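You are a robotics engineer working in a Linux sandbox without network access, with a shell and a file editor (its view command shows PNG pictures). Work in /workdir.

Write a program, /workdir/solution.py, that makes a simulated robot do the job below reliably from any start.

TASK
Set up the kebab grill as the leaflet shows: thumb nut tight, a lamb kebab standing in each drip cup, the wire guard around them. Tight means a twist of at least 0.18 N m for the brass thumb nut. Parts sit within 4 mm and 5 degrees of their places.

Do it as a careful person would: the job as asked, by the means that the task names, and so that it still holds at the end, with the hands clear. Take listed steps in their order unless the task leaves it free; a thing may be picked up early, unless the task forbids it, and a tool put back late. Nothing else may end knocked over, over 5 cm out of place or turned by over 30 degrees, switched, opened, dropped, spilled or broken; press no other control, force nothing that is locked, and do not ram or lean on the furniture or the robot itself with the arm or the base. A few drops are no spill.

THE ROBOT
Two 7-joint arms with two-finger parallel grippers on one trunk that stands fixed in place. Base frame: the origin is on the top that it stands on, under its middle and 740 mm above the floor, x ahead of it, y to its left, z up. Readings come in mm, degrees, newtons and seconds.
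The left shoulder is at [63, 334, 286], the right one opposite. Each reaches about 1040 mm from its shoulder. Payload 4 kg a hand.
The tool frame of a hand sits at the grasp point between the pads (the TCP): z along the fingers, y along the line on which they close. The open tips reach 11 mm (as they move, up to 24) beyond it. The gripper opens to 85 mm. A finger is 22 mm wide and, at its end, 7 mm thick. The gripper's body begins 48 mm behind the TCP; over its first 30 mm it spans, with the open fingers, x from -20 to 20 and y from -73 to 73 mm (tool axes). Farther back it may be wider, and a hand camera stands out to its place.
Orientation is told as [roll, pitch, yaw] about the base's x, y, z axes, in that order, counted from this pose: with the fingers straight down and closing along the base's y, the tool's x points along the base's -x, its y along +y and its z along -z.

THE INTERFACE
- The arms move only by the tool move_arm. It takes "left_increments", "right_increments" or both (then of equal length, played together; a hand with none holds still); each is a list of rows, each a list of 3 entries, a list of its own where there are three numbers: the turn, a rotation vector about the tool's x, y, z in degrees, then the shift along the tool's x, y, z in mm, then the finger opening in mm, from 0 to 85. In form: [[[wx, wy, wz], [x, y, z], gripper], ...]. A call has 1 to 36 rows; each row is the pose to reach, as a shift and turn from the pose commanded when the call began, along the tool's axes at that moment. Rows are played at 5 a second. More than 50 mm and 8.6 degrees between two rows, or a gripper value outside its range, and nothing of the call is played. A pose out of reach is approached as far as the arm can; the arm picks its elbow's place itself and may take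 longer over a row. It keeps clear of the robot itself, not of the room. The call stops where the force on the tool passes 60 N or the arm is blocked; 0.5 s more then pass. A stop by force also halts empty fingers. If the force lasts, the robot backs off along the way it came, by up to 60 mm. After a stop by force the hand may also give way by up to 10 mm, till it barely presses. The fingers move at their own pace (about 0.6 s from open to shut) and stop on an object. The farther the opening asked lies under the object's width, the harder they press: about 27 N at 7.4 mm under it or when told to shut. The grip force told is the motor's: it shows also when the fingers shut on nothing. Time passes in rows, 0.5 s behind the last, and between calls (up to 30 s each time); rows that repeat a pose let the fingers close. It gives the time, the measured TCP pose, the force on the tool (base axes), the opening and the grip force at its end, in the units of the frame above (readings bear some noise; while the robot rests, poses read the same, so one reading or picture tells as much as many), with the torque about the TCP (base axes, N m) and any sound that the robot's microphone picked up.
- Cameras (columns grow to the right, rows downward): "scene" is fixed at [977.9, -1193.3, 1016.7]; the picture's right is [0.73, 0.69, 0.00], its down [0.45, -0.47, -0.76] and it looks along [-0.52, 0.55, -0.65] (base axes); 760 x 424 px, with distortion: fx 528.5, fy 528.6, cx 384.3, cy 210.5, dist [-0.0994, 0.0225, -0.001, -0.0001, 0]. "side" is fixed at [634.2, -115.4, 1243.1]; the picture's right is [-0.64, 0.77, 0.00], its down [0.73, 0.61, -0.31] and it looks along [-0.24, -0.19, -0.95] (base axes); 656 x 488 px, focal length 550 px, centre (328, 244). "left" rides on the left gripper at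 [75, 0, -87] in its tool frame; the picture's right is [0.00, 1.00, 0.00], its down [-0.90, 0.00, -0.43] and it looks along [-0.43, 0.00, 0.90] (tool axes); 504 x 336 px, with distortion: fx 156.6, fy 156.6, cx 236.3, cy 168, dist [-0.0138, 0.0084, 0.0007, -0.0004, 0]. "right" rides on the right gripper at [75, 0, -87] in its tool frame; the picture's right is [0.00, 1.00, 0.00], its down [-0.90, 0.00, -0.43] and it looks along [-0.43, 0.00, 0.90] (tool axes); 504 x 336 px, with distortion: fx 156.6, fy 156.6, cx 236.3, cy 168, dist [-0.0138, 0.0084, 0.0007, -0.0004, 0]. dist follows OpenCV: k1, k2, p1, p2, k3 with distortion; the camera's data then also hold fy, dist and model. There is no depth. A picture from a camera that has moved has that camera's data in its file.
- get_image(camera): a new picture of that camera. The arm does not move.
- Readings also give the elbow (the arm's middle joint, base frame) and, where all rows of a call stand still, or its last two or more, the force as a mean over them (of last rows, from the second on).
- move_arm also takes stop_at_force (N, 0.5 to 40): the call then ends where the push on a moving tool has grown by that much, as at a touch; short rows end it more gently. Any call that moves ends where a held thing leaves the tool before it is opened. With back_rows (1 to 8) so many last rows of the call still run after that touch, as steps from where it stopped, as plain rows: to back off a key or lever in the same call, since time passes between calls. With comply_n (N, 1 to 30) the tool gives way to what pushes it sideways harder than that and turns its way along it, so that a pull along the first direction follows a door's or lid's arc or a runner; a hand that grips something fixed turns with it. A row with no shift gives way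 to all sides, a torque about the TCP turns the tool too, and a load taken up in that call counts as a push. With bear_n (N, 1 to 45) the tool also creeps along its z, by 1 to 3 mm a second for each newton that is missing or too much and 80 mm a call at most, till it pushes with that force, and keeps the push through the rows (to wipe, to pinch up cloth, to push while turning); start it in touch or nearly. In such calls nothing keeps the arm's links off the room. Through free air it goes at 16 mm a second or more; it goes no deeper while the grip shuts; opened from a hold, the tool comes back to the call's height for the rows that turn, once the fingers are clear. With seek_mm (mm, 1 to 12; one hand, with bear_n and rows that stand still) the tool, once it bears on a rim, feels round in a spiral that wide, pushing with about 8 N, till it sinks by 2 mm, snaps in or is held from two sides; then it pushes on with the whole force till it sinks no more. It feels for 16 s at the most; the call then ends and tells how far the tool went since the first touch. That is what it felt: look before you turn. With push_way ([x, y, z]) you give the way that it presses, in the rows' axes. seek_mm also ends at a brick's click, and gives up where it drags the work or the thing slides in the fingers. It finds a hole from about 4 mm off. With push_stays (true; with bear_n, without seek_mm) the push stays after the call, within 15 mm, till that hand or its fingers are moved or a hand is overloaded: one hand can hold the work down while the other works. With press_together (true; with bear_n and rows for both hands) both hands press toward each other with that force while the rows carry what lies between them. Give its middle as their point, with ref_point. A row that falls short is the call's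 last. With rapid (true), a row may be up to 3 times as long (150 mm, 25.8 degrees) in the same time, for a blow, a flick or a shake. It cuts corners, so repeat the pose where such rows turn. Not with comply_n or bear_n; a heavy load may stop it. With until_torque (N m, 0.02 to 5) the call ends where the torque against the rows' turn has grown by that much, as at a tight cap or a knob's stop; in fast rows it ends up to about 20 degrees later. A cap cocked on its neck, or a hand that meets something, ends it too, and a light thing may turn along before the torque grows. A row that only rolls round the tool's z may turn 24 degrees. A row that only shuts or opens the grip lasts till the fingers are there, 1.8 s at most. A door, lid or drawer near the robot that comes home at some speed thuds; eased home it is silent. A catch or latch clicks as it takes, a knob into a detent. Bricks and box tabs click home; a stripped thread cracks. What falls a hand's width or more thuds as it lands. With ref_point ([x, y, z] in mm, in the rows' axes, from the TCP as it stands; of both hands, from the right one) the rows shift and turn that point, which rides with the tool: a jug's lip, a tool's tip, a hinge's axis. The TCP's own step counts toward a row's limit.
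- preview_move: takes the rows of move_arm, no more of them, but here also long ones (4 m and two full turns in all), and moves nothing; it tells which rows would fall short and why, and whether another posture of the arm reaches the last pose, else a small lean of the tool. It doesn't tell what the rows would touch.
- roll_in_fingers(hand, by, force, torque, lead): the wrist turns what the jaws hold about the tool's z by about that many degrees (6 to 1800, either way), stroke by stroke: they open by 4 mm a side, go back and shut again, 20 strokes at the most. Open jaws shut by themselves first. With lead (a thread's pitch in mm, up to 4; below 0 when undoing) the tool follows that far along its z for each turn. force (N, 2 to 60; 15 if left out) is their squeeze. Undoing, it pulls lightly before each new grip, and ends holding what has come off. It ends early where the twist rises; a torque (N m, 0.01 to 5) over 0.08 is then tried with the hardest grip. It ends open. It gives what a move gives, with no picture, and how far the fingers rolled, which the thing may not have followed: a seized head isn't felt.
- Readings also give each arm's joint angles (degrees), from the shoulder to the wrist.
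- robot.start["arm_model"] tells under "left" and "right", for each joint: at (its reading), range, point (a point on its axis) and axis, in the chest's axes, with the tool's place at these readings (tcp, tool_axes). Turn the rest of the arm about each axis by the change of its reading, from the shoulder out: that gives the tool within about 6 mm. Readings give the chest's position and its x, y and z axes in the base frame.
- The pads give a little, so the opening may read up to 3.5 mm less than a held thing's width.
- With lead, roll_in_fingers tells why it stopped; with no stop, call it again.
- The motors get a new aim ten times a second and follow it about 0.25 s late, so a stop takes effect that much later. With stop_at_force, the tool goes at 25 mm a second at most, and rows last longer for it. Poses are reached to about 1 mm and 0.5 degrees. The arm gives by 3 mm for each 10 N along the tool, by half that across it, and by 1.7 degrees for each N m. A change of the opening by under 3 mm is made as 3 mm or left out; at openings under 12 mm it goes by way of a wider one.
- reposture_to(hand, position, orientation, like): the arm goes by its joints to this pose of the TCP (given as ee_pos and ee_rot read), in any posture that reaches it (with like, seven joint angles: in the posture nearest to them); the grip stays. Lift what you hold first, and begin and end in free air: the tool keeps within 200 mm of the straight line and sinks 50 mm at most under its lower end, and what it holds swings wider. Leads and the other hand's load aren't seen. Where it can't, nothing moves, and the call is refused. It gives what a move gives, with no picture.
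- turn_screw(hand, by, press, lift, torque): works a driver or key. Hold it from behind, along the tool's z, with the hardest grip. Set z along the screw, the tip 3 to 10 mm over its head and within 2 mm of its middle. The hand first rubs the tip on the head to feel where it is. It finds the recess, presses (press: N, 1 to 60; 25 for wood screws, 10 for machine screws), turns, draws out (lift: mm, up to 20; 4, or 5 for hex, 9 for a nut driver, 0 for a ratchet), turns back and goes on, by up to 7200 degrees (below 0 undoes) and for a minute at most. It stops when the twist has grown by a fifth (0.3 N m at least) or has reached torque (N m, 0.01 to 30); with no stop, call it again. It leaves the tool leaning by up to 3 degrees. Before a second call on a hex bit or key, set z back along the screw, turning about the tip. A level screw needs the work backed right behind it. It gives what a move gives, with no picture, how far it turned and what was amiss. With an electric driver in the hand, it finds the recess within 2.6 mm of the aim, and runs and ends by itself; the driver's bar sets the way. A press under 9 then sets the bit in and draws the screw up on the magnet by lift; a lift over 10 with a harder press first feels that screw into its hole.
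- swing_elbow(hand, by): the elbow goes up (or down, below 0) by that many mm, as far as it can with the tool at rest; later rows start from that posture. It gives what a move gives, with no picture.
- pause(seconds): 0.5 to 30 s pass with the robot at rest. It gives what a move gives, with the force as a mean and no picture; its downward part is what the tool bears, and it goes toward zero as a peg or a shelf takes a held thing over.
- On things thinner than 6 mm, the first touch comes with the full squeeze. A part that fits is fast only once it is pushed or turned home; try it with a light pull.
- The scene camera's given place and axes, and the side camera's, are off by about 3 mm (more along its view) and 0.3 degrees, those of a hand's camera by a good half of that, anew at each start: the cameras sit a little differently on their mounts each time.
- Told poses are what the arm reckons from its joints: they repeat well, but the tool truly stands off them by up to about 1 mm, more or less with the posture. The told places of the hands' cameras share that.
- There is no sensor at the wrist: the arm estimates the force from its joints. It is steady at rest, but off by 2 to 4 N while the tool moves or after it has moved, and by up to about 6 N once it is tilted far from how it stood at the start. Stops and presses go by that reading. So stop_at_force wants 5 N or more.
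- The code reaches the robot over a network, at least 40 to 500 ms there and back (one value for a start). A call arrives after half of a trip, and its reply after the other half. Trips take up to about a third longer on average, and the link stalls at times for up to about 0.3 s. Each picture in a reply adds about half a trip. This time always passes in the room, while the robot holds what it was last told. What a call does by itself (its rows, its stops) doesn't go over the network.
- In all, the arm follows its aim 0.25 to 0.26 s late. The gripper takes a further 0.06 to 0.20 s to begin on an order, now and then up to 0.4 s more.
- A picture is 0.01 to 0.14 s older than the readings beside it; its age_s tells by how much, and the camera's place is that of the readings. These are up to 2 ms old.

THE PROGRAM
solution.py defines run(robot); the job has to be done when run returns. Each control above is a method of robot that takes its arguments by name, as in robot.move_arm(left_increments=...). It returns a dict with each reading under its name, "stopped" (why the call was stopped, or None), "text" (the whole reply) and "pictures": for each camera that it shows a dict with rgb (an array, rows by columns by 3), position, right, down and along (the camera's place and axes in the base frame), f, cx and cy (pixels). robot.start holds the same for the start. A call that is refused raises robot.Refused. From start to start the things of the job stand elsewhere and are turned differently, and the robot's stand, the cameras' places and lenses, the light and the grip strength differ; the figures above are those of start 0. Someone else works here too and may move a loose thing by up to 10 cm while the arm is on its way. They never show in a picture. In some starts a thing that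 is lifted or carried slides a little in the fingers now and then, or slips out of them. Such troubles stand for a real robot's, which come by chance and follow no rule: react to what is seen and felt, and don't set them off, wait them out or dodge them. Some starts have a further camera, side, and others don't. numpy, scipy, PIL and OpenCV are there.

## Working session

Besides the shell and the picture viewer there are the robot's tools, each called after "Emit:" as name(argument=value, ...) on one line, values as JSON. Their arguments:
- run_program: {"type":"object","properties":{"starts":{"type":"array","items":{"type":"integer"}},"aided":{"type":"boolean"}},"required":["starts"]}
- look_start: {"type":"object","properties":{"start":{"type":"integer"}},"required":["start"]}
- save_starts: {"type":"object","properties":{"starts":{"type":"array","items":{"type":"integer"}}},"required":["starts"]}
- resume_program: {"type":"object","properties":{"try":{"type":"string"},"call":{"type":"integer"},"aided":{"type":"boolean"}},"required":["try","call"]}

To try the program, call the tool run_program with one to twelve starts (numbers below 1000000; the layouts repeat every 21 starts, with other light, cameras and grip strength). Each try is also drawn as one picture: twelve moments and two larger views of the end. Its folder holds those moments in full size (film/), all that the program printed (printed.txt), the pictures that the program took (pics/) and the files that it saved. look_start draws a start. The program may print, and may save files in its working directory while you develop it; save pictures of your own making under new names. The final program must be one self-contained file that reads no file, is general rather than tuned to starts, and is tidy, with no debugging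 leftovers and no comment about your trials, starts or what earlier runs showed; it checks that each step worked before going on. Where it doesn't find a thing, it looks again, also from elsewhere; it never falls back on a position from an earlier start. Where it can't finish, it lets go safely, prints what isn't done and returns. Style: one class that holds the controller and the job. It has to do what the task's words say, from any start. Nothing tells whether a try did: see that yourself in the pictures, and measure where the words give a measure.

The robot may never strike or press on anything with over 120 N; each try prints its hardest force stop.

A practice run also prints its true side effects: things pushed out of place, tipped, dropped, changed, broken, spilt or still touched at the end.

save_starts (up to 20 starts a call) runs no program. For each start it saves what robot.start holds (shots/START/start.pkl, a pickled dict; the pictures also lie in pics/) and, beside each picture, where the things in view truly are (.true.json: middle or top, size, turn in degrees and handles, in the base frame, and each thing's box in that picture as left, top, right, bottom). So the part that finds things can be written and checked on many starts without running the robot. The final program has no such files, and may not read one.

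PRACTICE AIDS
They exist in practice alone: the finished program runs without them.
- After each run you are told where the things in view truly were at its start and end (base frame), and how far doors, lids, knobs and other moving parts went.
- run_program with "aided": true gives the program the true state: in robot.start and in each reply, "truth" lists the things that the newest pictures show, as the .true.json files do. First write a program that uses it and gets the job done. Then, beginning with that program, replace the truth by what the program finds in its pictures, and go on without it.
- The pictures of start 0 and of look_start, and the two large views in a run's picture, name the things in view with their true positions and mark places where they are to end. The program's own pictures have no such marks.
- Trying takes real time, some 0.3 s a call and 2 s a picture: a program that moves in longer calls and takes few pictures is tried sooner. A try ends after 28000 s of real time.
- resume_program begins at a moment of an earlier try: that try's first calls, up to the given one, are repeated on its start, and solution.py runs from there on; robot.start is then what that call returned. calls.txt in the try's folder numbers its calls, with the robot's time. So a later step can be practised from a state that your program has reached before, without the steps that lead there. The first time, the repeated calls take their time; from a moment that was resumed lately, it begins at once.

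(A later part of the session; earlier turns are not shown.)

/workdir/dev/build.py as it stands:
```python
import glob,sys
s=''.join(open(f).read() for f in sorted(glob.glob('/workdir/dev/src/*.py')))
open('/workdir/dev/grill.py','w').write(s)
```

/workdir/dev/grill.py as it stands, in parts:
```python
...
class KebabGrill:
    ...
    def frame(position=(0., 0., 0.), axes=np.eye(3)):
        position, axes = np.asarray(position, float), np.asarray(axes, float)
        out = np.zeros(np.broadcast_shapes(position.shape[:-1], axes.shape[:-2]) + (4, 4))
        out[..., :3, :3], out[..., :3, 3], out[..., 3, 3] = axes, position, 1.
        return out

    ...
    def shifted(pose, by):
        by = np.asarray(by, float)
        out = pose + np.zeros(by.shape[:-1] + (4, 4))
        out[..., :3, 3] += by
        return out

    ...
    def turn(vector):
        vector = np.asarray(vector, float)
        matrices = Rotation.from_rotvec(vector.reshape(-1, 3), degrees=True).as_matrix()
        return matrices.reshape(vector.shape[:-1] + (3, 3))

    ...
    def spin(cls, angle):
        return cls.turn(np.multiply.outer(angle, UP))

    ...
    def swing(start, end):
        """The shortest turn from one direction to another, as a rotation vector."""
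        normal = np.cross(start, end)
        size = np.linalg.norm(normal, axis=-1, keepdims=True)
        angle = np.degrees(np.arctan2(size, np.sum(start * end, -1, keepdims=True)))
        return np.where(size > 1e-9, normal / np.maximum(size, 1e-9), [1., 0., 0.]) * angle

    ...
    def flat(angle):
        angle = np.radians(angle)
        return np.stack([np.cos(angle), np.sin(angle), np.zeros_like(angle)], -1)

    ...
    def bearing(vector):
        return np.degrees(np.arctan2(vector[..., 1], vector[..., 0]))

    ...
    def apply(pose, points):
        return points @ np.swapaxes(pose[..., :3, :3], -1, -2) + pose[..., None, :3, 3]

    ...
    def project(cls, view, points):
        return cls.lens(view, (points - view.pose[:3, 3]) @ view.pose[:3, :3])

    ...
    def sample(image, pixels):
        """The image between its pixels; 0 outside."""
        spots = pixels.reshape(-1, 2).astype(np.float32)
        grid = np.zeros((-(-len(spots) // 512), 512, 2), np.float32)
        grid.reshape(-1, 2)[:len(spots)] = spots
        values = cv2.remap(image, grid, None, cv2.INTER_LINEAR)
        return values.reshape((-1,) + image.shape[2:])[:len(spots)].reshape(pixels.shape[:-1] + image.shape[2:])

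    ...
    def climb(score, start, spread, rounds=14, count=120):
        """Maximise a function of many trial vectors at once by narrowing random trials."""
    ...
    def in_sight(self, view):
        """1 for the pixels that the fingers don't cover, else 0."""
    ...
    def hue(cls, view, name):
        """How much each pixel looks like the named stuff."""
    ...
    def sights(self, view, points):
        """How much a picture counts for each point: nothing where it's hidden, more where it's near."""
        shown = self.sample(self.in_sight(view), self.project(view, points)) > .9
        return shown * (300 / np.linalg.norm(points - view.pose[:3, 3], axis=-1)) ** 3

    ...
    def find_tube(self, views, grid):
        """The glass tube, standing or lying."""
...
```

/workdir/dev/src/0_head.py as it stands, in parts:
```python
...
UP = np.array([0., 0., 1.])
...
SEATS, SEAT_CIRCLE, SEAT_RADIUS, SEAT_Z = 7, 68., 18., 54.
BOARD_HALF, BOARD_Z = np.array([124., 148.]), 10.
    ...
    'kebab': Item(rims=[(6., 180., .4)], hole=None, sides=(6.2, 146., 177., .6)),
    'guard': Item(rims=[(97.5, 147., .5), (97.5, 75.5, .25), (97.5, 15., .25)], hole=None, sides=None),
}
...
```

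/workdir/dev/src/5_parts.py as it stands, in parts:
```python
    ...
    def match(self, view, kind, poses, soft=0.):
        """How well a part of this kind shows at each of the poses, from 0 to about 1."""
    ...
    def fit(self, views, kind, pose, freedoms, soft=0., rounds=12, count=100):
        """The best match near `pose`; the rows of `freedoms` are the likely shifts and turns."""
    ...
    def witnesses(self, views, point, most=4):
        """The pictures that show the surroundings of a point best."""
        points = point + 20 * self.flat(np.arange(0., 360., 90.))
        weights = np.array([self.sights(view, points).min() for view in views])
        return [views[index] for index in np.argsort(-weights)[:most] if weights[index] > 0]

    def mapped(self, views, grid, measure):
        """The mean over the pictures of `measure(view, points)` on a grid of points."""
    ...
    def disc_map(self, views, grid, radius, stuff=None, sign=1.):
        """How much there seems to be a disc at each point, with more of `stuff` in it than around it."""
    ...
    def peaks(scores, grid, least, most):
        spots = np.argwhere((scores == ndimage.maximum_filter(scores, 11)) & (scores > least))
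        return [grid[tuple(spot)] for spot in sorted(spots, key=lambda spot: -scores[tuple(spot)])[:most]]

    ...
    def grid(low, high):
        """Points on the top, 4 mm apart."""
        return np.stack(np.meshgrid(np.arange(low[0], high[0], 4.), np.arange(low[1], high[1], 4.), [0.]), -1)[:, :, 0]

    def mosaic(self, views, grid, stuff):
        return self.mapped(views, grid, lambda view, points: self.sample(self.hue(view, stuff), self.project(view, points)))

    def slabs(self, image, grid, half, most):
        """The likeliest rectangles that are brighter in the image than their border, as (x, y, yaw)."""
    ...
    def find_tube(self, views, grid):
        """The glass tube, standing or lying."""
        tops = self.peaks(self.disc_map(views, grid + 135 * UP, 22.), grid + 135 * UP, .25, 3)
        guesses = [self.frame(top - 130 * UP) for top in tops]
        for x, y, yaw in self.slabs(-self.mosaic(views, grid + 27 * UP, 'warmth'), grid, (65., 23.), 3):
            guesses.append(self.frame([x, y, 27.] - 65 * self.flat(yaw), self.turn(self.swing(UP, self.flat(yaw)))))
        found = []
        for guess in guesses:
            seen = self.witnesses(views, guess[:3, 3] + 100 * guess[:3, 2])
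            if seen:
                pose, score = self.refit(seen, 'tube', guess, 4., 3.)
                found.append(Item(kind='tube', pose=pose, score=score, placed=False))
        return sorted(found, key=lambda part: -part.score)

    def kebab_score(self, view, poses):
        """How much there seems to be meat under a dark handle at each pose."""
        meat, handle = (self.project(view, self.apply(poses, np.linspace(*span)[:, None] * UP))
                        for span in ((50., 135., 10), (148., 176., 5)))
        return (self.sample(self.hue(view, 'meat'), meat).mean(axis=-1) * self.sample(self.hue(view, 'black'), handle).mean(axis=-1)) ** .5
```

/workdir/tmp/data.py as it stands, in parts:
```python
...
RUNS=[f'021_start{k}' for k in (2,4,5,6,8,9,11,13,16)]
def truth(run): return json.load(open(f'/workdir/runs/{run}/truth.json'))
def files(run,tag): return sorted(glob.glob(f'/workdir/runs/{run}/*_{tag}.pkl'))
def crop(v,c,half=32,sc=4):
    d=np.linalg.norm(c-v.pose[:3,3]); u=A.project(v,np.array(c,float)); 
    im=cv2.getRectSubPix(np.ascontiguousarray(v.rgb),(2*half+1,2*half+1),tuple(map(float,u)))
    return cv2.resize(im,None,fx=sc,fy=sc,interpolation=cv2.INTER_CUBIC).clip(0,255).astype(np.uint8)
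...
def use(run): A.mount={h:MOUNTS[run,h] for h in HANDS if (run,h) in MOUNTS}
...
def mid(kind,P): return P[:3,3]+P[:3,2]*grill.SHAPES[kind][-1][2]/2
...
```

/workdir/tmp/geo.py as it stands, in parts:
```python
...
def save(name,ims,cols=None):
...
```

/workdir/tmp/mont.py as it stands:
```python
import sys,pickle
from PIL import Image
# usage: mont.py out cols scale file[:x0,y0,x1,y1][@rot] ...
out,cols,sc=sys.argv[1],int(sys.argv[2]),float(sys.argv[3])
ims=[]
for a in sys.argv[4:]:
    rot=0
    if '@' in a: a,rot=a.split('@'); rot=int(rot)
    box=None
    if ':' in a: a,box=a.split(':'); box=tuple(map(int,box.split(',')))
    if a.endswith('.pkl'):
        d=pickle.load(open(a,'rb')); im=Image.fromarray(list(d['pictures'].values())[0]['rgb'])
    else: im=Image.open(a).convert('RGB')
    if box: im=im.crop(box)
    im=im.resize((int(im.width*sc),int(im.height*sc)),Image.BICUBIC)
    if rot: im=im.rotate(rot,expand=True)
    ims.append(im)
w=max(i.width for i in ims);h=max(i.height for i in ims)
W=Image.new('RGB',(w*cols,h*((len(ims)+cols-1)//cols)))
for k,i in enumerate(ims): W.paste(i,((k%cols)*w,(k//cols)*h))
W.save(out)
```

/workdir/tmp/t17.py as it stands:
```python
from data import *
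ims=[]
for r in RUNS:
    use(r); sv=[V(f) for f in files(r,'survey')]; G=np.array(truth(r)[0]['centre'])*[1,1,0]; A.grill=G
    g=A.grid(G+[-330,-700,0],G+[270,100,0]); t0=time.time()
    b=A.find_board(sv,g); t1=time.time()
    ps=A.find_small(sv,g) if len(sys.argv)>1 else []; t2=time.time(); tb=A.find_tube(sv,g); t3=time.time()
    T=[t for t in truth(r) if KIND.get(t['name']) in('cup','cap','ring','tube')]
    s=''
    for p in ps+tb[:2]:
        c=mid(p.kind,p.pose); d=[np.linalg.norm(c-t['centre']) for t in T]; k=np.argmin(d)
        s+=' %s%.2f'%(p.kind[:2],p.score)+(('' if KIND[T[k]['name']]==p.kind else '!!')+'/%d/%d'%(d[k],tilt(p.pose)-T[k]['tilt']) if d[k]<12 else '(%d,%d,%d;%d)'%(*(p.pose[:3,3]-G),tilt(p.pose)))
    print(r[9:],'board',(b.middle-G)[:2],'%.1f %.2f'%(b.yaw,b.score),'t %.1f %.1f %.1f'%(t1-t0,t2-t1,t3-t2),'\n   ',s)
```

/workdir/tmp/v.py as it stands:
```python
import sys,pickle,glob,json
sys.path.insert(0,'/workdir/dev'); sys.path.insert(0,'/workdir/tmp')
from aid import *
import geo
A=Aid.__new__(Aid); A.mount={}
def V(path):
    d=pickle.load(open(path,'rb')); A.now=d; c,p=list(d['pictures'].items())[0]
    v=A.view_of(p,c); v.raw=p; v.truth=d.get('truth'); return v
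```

View /workdir/tmp/a.png

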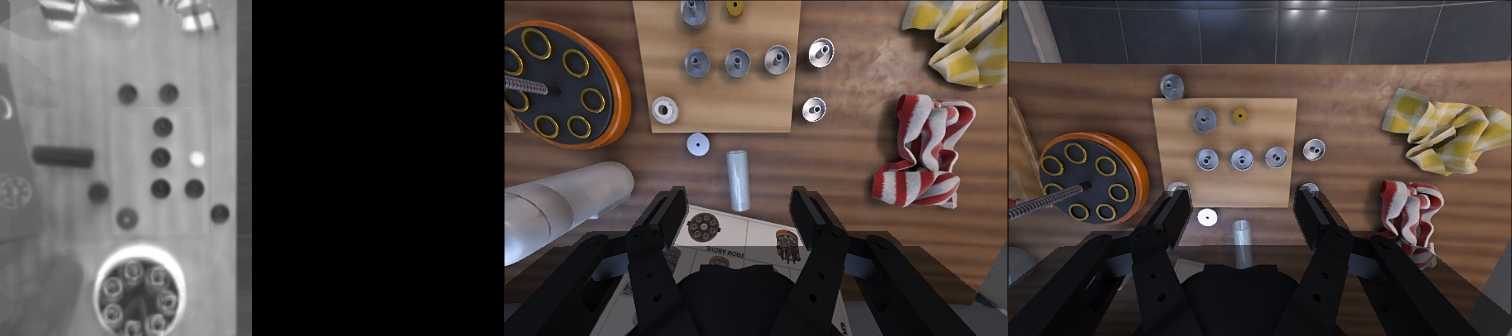

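```bash
cd /workdir; python - <<'E'
p='/workdir/dev/src/5_parts.py'; s=open(p).read()
s=s.replace('''        for x, y, yaw in self.slabs(-self.mosaic(views, grid + 27 * UP, 'warmth'), grid, (65., 23.), 3):
''','''        warmth = self.mosaic(views, grid + 27 * UP, 'warmth')
        cool = np.clip(10 * (np.percentile(warmth, 70) - warmth) - .5, 0, 1) * (np.linalg.norm(grid - self.grill, axis=-1) > 100)
        for x, y, yaw in self.slabs(cool, grid, (65., 23.), 4):
''')
s+='''
    def find_kebabs(self, views, grid):
        scores = self.mapped(views, grid + 165 * UP, lambda view, points: self.kebab_score(view, self.frame(points - 165 * UP)))
        return [Item(kind='kebab', pose=self.fit_handle(views, self.frame(point))[0], placed=False)
                for point in self.peaks(scores, grid + BOARD_Z * UP, .15, SEATS + 2)
                if np.hypot(*(point - self.grill)[:2]) > 115]

    def fit_handle(self, views, pose):
        """An upright kebab with its handle where the pictures have it, and how well that shows."""
        views = self.witnesses(views, pose[:3, 3] + 170 * UP)

        def score(trials):
            poses = self.shifted(pose, trials * [1, 1, 0])
            total = sum(self.match(view, 'kebab', poses, .7) + self.kebab_score(view, poses) for view in views)
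            return total / max(len(views), 1) - .001 * (trials ** 2).sum(axis=1)

        best, top = self.climb(score, np.zeros(3), [4., 4., 0.], 8, 100)
        return self.shifted(pose, best), top

    def fit_guard(self, views, pose, shift=4.):
        """The guard near `pose`, with x toward one of its two black tabs, and how well it shows."""
        pose, score = self.fit(views, 'guard', pose, np.diag([shift, shift, 1., 1., 1., 0.])[:5], 1.)
        poses = pose @ self.frame(axes=self.spin(np.arange(-90., 90.)))
        marks = np.array([(x, y, 145.) for y in (-20., -10., 0., 10., 20.) for x in (-112., -106., 106., 112.)])
        weights = np.repeat([-1.5, 1., 1., 1., -1.5], 4)
        dark = 0.
        for view in views:
            pixels = self.project(view, self.apply(poses, marks))
            cool = np.clip(1 - 8 * self.sample(self.hue(view, 'warmth'), pixels), 0, 1)
            shown = self.sample(self.in_sight(view), pixels).reshape(-1, 5, 4).min(axis=1)
            dark += (self.sample(self.hue(view, 'black'), pixels) * cool * np.tile(shown, 5)) @ weights
        return poses[ndimage.gaussian_filter1d(dark, 1.5, mode='wrap').argmax()], score

    def find_guard(self, views, grid):
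        for point in self.peaks(self.disc_map(views, grid + 148 * UP, 97.5), grid, .3, 1):
            pose, score = self.fit_guard(self.witnesses(views, point + 148 * UP), self.frame(point))
            if score > .35:
                return [Item(kind='guard', pose=pose, score=score, placed=False)]
        return []
'''
open(p,'w').write(s)
p='/workdir/dev/src/0_head.py'; s=open(p).read()
s=s.replace("[(97.5, 147., .5), (97.5, 75.5, .25), (97.5, 15., .25)]","[(97.5, 148., .5), (97.5, 77., .25), (97.5, 16.5, .25)]")
open(p,'w').write(s)
E
python dev/build.py; cd tmp; python t17.py | grep -v board; cat > t22.py <<'E'
from data import *
ims=[]
for r in RUNS:
    use(r); sv=[V(f) for f in files(r,'far')]; kv=[V(f) for f in files(r,'kebab')]; G=np.array(truth(r)[0]['centre'])*[1,1,0]; A.grill=G
    g=A.grid(G+[-330,-700,0],G+[270,700,0]); t0=time.time()
    ks=A.find_kebabs(sv,g); gd=A.find_guard(sv,g)[0]
    d=[]
    for k in ks:
        P,s=A.fit_handle(kv,k.pose); d.append('%.1f/%.2f'%(np.linalg.norm(P[:3,3]-k.pose[:3,3]),s))
    print(r[9:],len(ks),d,gd.pose[:3,3]-G,A.bearing(gd.pose[:3,0]).round(),'%.1f'%(time.time()-t0))
    v=A.witnesses(sv,gd.pose[:3,3]+148*UP)[0]; im=crop(v,gd.pose[:3,3]+120*UP,85,2); u=A.project(v,gd.pose[:3,3]+120*UP)
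    for p in A.project(v,A.apply(gd.pose,np.array([(x,y,148.) for x in(-117,117,-100,100) for y in(-14,14)]))): cv2.circle(im,tuple(((p-u+85.5)*2-.5).round().astype(int).tolist()),2,(0,255,0),-1)
    ims.append(im)
    v=kv[0]; c=np.mean([k.pose[:3,3] for k in ks],0)+160*UP; im=crop(v,c,85,2); u=A.project(v,c)
    for k in ks:
        for p in A.project(v,A.apply(k.pose,np.array([(0,0,180.),(0,0,142)]))): cv2.circle(im,tuple(((p-u+85.5)*2-.5).round().astype(int).tolist()),1,(0,255,0),-1)
    ims.append(im)
geo.save('a.png',ims[:16],4)
E
python t22.py
```

```text
     tu0.86/0/0 tu0.46(-190,-286,5;16)
     tu0.75/1/0 tu0.39(-48,-67,2;8)
     tu0.81/0/0 tu0.32(32,-252,11;83)
     tu0.37(-57,-62,-2;3) tu0.30(32,-252,11;84)
     tu0.78/0/0 tu0.37(-57,-59,-1;4)
     tu0.72/0/0 tu0.36(130,-239,7;11)
     tu0.60/0/0 tu0.39(-55,-63,2;6)
     tu0.68/1/0 tu0.39(-56,-61,3;6)
     tu0.71/0/0 tu0.20(-50,-494,0;80)
2 7 ['1.9/1.15', '2.5/1.48', '1.5/0.98', '0.9/1.22', '0.9/1.17', '0.2/1.33', '1.0/1.22'] [ 20.   466.33   1.12] 71.0 1.2
4 7 ['2.2/1.18', '2.7/1.06', '2.2/1.28', '2.4/0.93', '1.8/1.03', '2.9/0.84', '2.4/1.21'] [ -1.09 442.26   0.7 ] -26.0 1.1
5 7 ['0.6/1.38', '0.6/1.18', '0.6/1.13', '0.2/1.20', '0.8/1.10', '2.4/1.17', '0.5/1.12'] [  8.43 490.95   0.03] -3.0 1.0
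6 7 ['0.6/1.03', '0.9/1.28', '1.0/0.91', '0.6/1.02', '0.2/1.40', '1.0/0.97', '13.7/1.01'] [ 38.1  457.76   0.12] -39.0 1.4
8 7 ['0.9/1.02', '0.5/1.11', '0.4/1.30', '0.2/0.96', '1.1/1.12', '0.8/1.35', '0.8/1.30'] [ 11.06 437.65   0.9 ] 73.0 1.1
9 7 ['0.7/1.12', '1.2/1.40', '0.9/1.24', '0.2/1.07', '1.6/0.86', '14.0/0.98', '0.7/1.03'] [ 15.44 437.57   0.22] -11.0 1.1
11 7 ['1.2/1.07', '0.5/1.14', '0.4/1.05', '0.3/1.05', '0.6/1.37', '1.8/1.15', '0.1/1.28'] [-16.39 504.51   0.63] -50.0 1.1
13 7 ['1.4/1.31', '1.0/1.08', '1.0/1.12', '1.3/0.87', '0.8/1.13', '0.8/1.37', '1.0/1.13'] [ 29.32 420.45   0.29] 14.0 1.0
16 7 ['1.3/1.10', '0.1/1.16', '1.0/1.24', '1.0/1.36', '0.5/1.17', '1.5/1.29', '0.9/1.01'] [  4.39 499.28   0.49] -57.0 1.3
```

View /workdir/tmp/a.png

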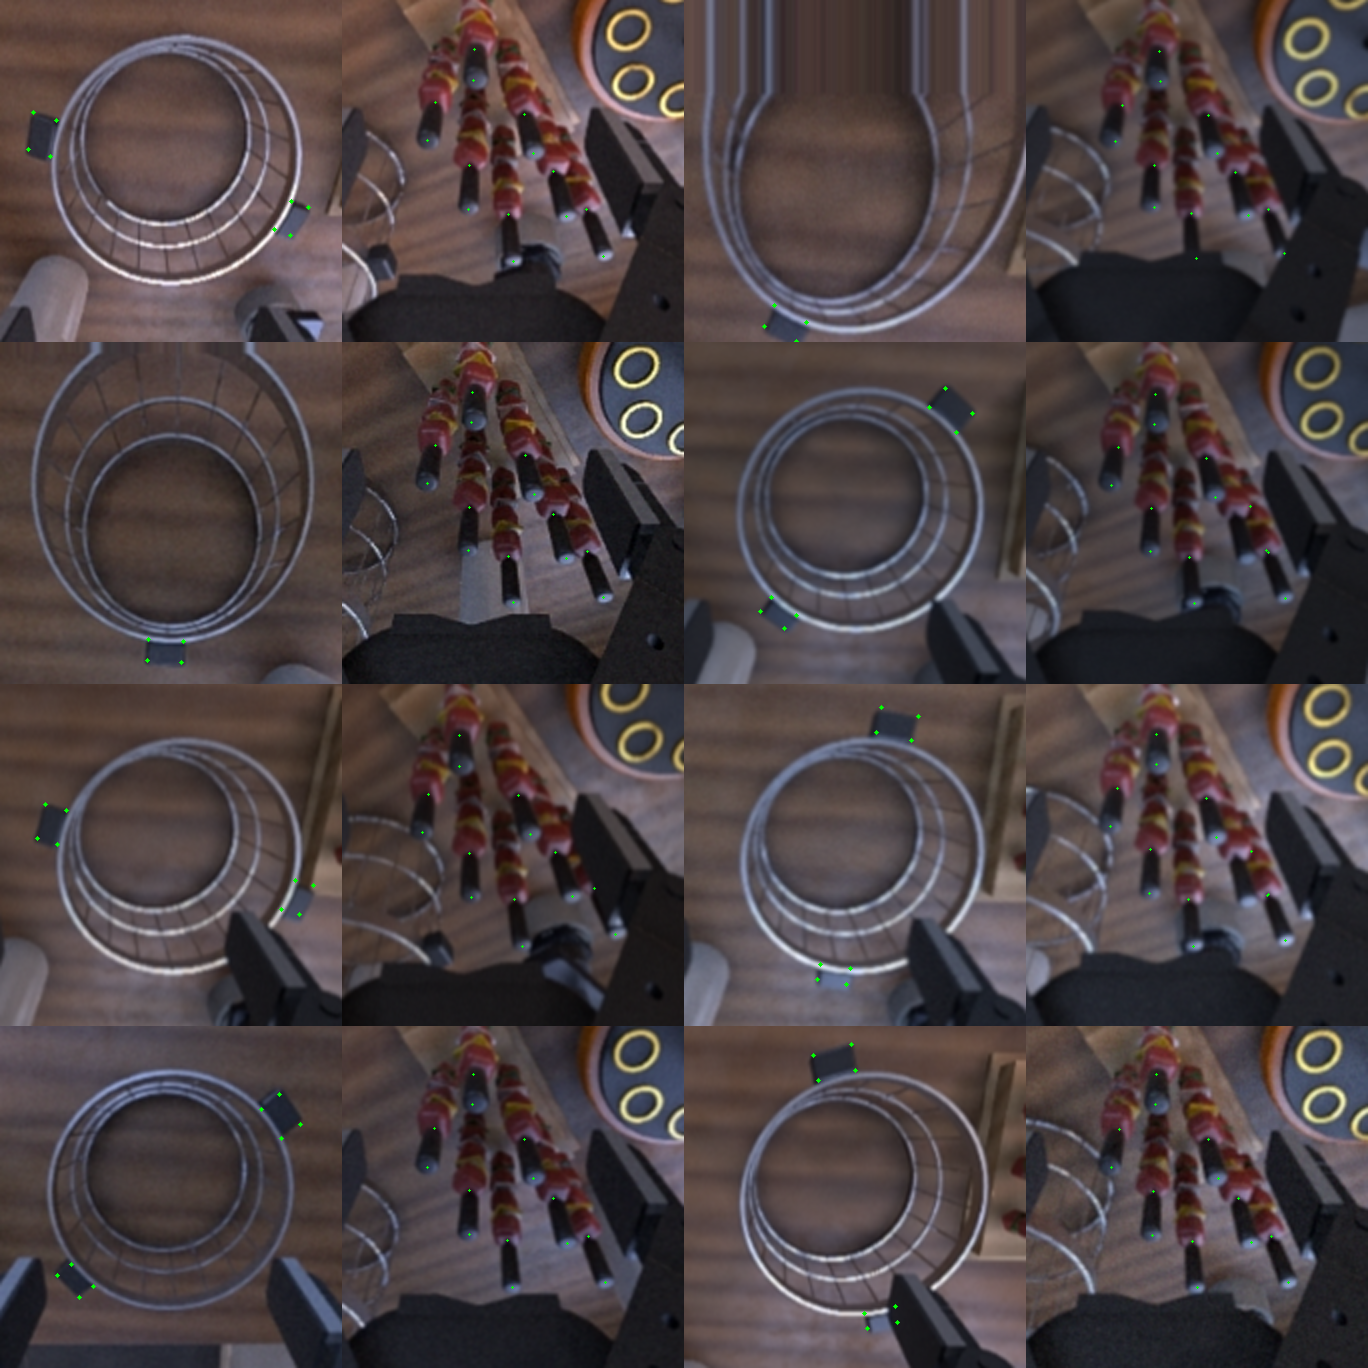

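```bash
cd /workdir/tmp; cat > t21.py <<'E'
from data import *
r=RUNS[3]; use(r); sv=[V(f) for f in files(r,'survey')]; G=np.array(truth(r)[0]['centre'])*[1,1,0]; A.grill=G
g=A.grid(G+[-330,-700,0],G+[270,100,0]); w=A.mosaic(sv,g+27*UP,'warmth')
cool = np.clip(10 * (np.percentile(w, 70) - w) - .5, 0, 1) * (np.linalg.norm(g - G, axis=-1) > 100)
print(A.slabs(cool,g,(65.,23.),6))
ax=A.flat(4.); P=A.frame([66,-629,23]-65*ax,A.turn(A.swing(UP,ax)))
for v in sv: print(A.match(v,'tube',P[None]),A.sights(v,np.array([[66,-629,23.],[100,-629,23]])))
print([(p.score,mid('tube',p.pose)) for p in A.find_tube(sv,g)])
E
python t21.py
```

```text
[array([  -86., -1001.,    90.]), array([ 294., -589.,   90.]), array([ 294., -585.,   90.]), array([ 334., -553.,    0.]), array([ 298., -665.,   90.]), array([ 298., -661.,   90.])]
[0.7] [0.45 0.49]
[0.08] [0. 0.]
[0.62] [0.62 0.68]
[0.33] [0.   0.35]
[0.46] [0.46 0.5 ]
[0.06] [0. 0.]
[(np.float64(0.36933128116456587), array([ 183.64, -366.33,   62.69])), (np.float64(0.2953304186582507), array([ 341.6 , -553.97,   17.93])), (np.float64(0.2245680141948926), array([  -80.14, -1003.07,    19.05])), (np.float64(0.195882489001579), array([ 292.28, -582.04,   18.96])), (np.float64(0.1945840793124447), array([ 292.13, -582.15,   18.23])), (np.float64(0.1228386596693395), array([  16.17, -577.34,   68.96])), (np.float64(0.1075195759404841), array([ 324.29, -385.56,   69.6 ]))]
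```

```bash
cd /workdir; python - <<'E'
p='/workdir/dev/src/5_parts.py'; s=open(p).read()
a=s.index("        warmth = self.mosaic(views, grid + 27"); b=s.index("        for x, y, yaw in self.slabs(cool")
s=s[:a]+'''        cool = cv2.morphologyEx(self.mosaic(views, grid + 27 * UP, 'warmth'), cv2.MORPH_BLACKHAT, np.ones((17, 17)))
        cool = np.tanh(cool / .1) * (np.linalg.norm(grid - self.grill, axis=-1) > 100)
'''+s[b:]
s=s.replace('''        spots = np.argwhere((scores == ndimage.maximum_filter(scores, 11)) & (scores > least))
''','''        scores = scores + np.linspace(0, 1e-6, scores.size).reshape(scores.shape)
        spots = np.argwhere((scores == ndimage.maximum_filter(scores, 11)) & (scores > least))
''')
open(p,'w').write(s)
E
python dev/build.py; cd tmp; sed -i 's/^cool = .*/cool=np.tanh(cv2.morphologyEx(w, cv2.MORPH_BLACKHAT, np.ones((17, 17)))\/.1)* (np.linalg.norm(g - G, axis=-1) > 100)/' t21.py; python t21.py | sed -n '1p;$p' | cut -c1-400; python t17.py | grep -v board | head -4; ls ../runs/009_start1 ../runs/011_start1 ../runs/012_start1 ../runs/015_start1 ../runs/017_start1 ../runs/018_start1 | grep -E 'pkl|:' | tr '\n' ' '
```

```text
[array([  66. , -629. ,    7.5]), array([ 294., -585.,   90.]), array([  -86., -1001.,    90.]), array([ 294. , -661. ,   97.5]), array([ 306. , -741. ,   97.5]), array([ 330., -549.,    0.])]
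[(np.float64(0.4745682218485624), array([  65.58, -630.17,   21.42])), (np.float64(0.36933128116456587), array([ 183.64, -366.33,   62.69])), (np.float64(0.2245680141948926), array([  -80.14, -1003.07,    19.05])), (np.float64(0.195882489001579), array([ 292.28, -582.04,   18.96])), (np.float64(0.16856281234023746), array([ 295.17, -652.51,   19.61])), (np.float64(0.1228386596693395), array([  16.
     tu0.86/0/0 tu0.46(-190,-286,5;16)
     tu0.75/1/0 tu0.39(-48,-67,2;8)
     tu0.81/0/0 tu0.32(32,-252,11;83)
     tu0.47/1/0 tu0.37(-57,-62,-2;3)
../runs/009_start1: cap_held.pkl cap_over.pkl ring_down.pkl ring_held.pkl ring_over.pkl tube_15.pkl tube_done.pkl tube_held.pkl tube_over.pkl ../runs/011_start1: cap_after.pkl cap_done.pkl cap_held.pkl cap_over.pkl nut_after.pkl nut_held.pkl nut_over.pkl ../runs/012_start1: cap_after.pkl cap_done.pkl cap_held.pkl cap_over.pkl nut_after.pkl nut_held.pkl nut_over.pkl ../runs/015_start1: cup_done.pkl cup_held.pkl cup_over.pkl keb_held.pkl keb_over.pkl keb_over2.pkl ../runs/017_start1: after.pkl done.pkl in.pkl open.pkl ../runs/018_start1: g0.pkl g1.pkl g2.pkl g3.pkl g4.pkl g5.pkl k0.pkl k1.pkl 
```

```bash
cd /workdir/tmp; B=140,20,340,250; python mont.py a.png 4 1.9 ../runs/009_start1/ring_over.pkl:$B ../runs/009_start1/tube_over.pkl:$B ../runs/009_start1/tube_15.pkl:$B ../runs/012_start1/cap_over.pkl:$B ../runs/012_start1/nut_over.pkl:$B ../runs/015_start1/cup_held.pkl:$B ../runs/015_start1/cup_over.pkl:$B ../runs/015_start1/keb_held.pkl:$B ../runs/015_start1/keb_over.pkl:$B ../runs/015_start1/keb_over2.pkl:$B ../runs/017_start1/in.pkl:$B ../runs/017_start1/after.pkl:$B
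```

```text
(no output)
```

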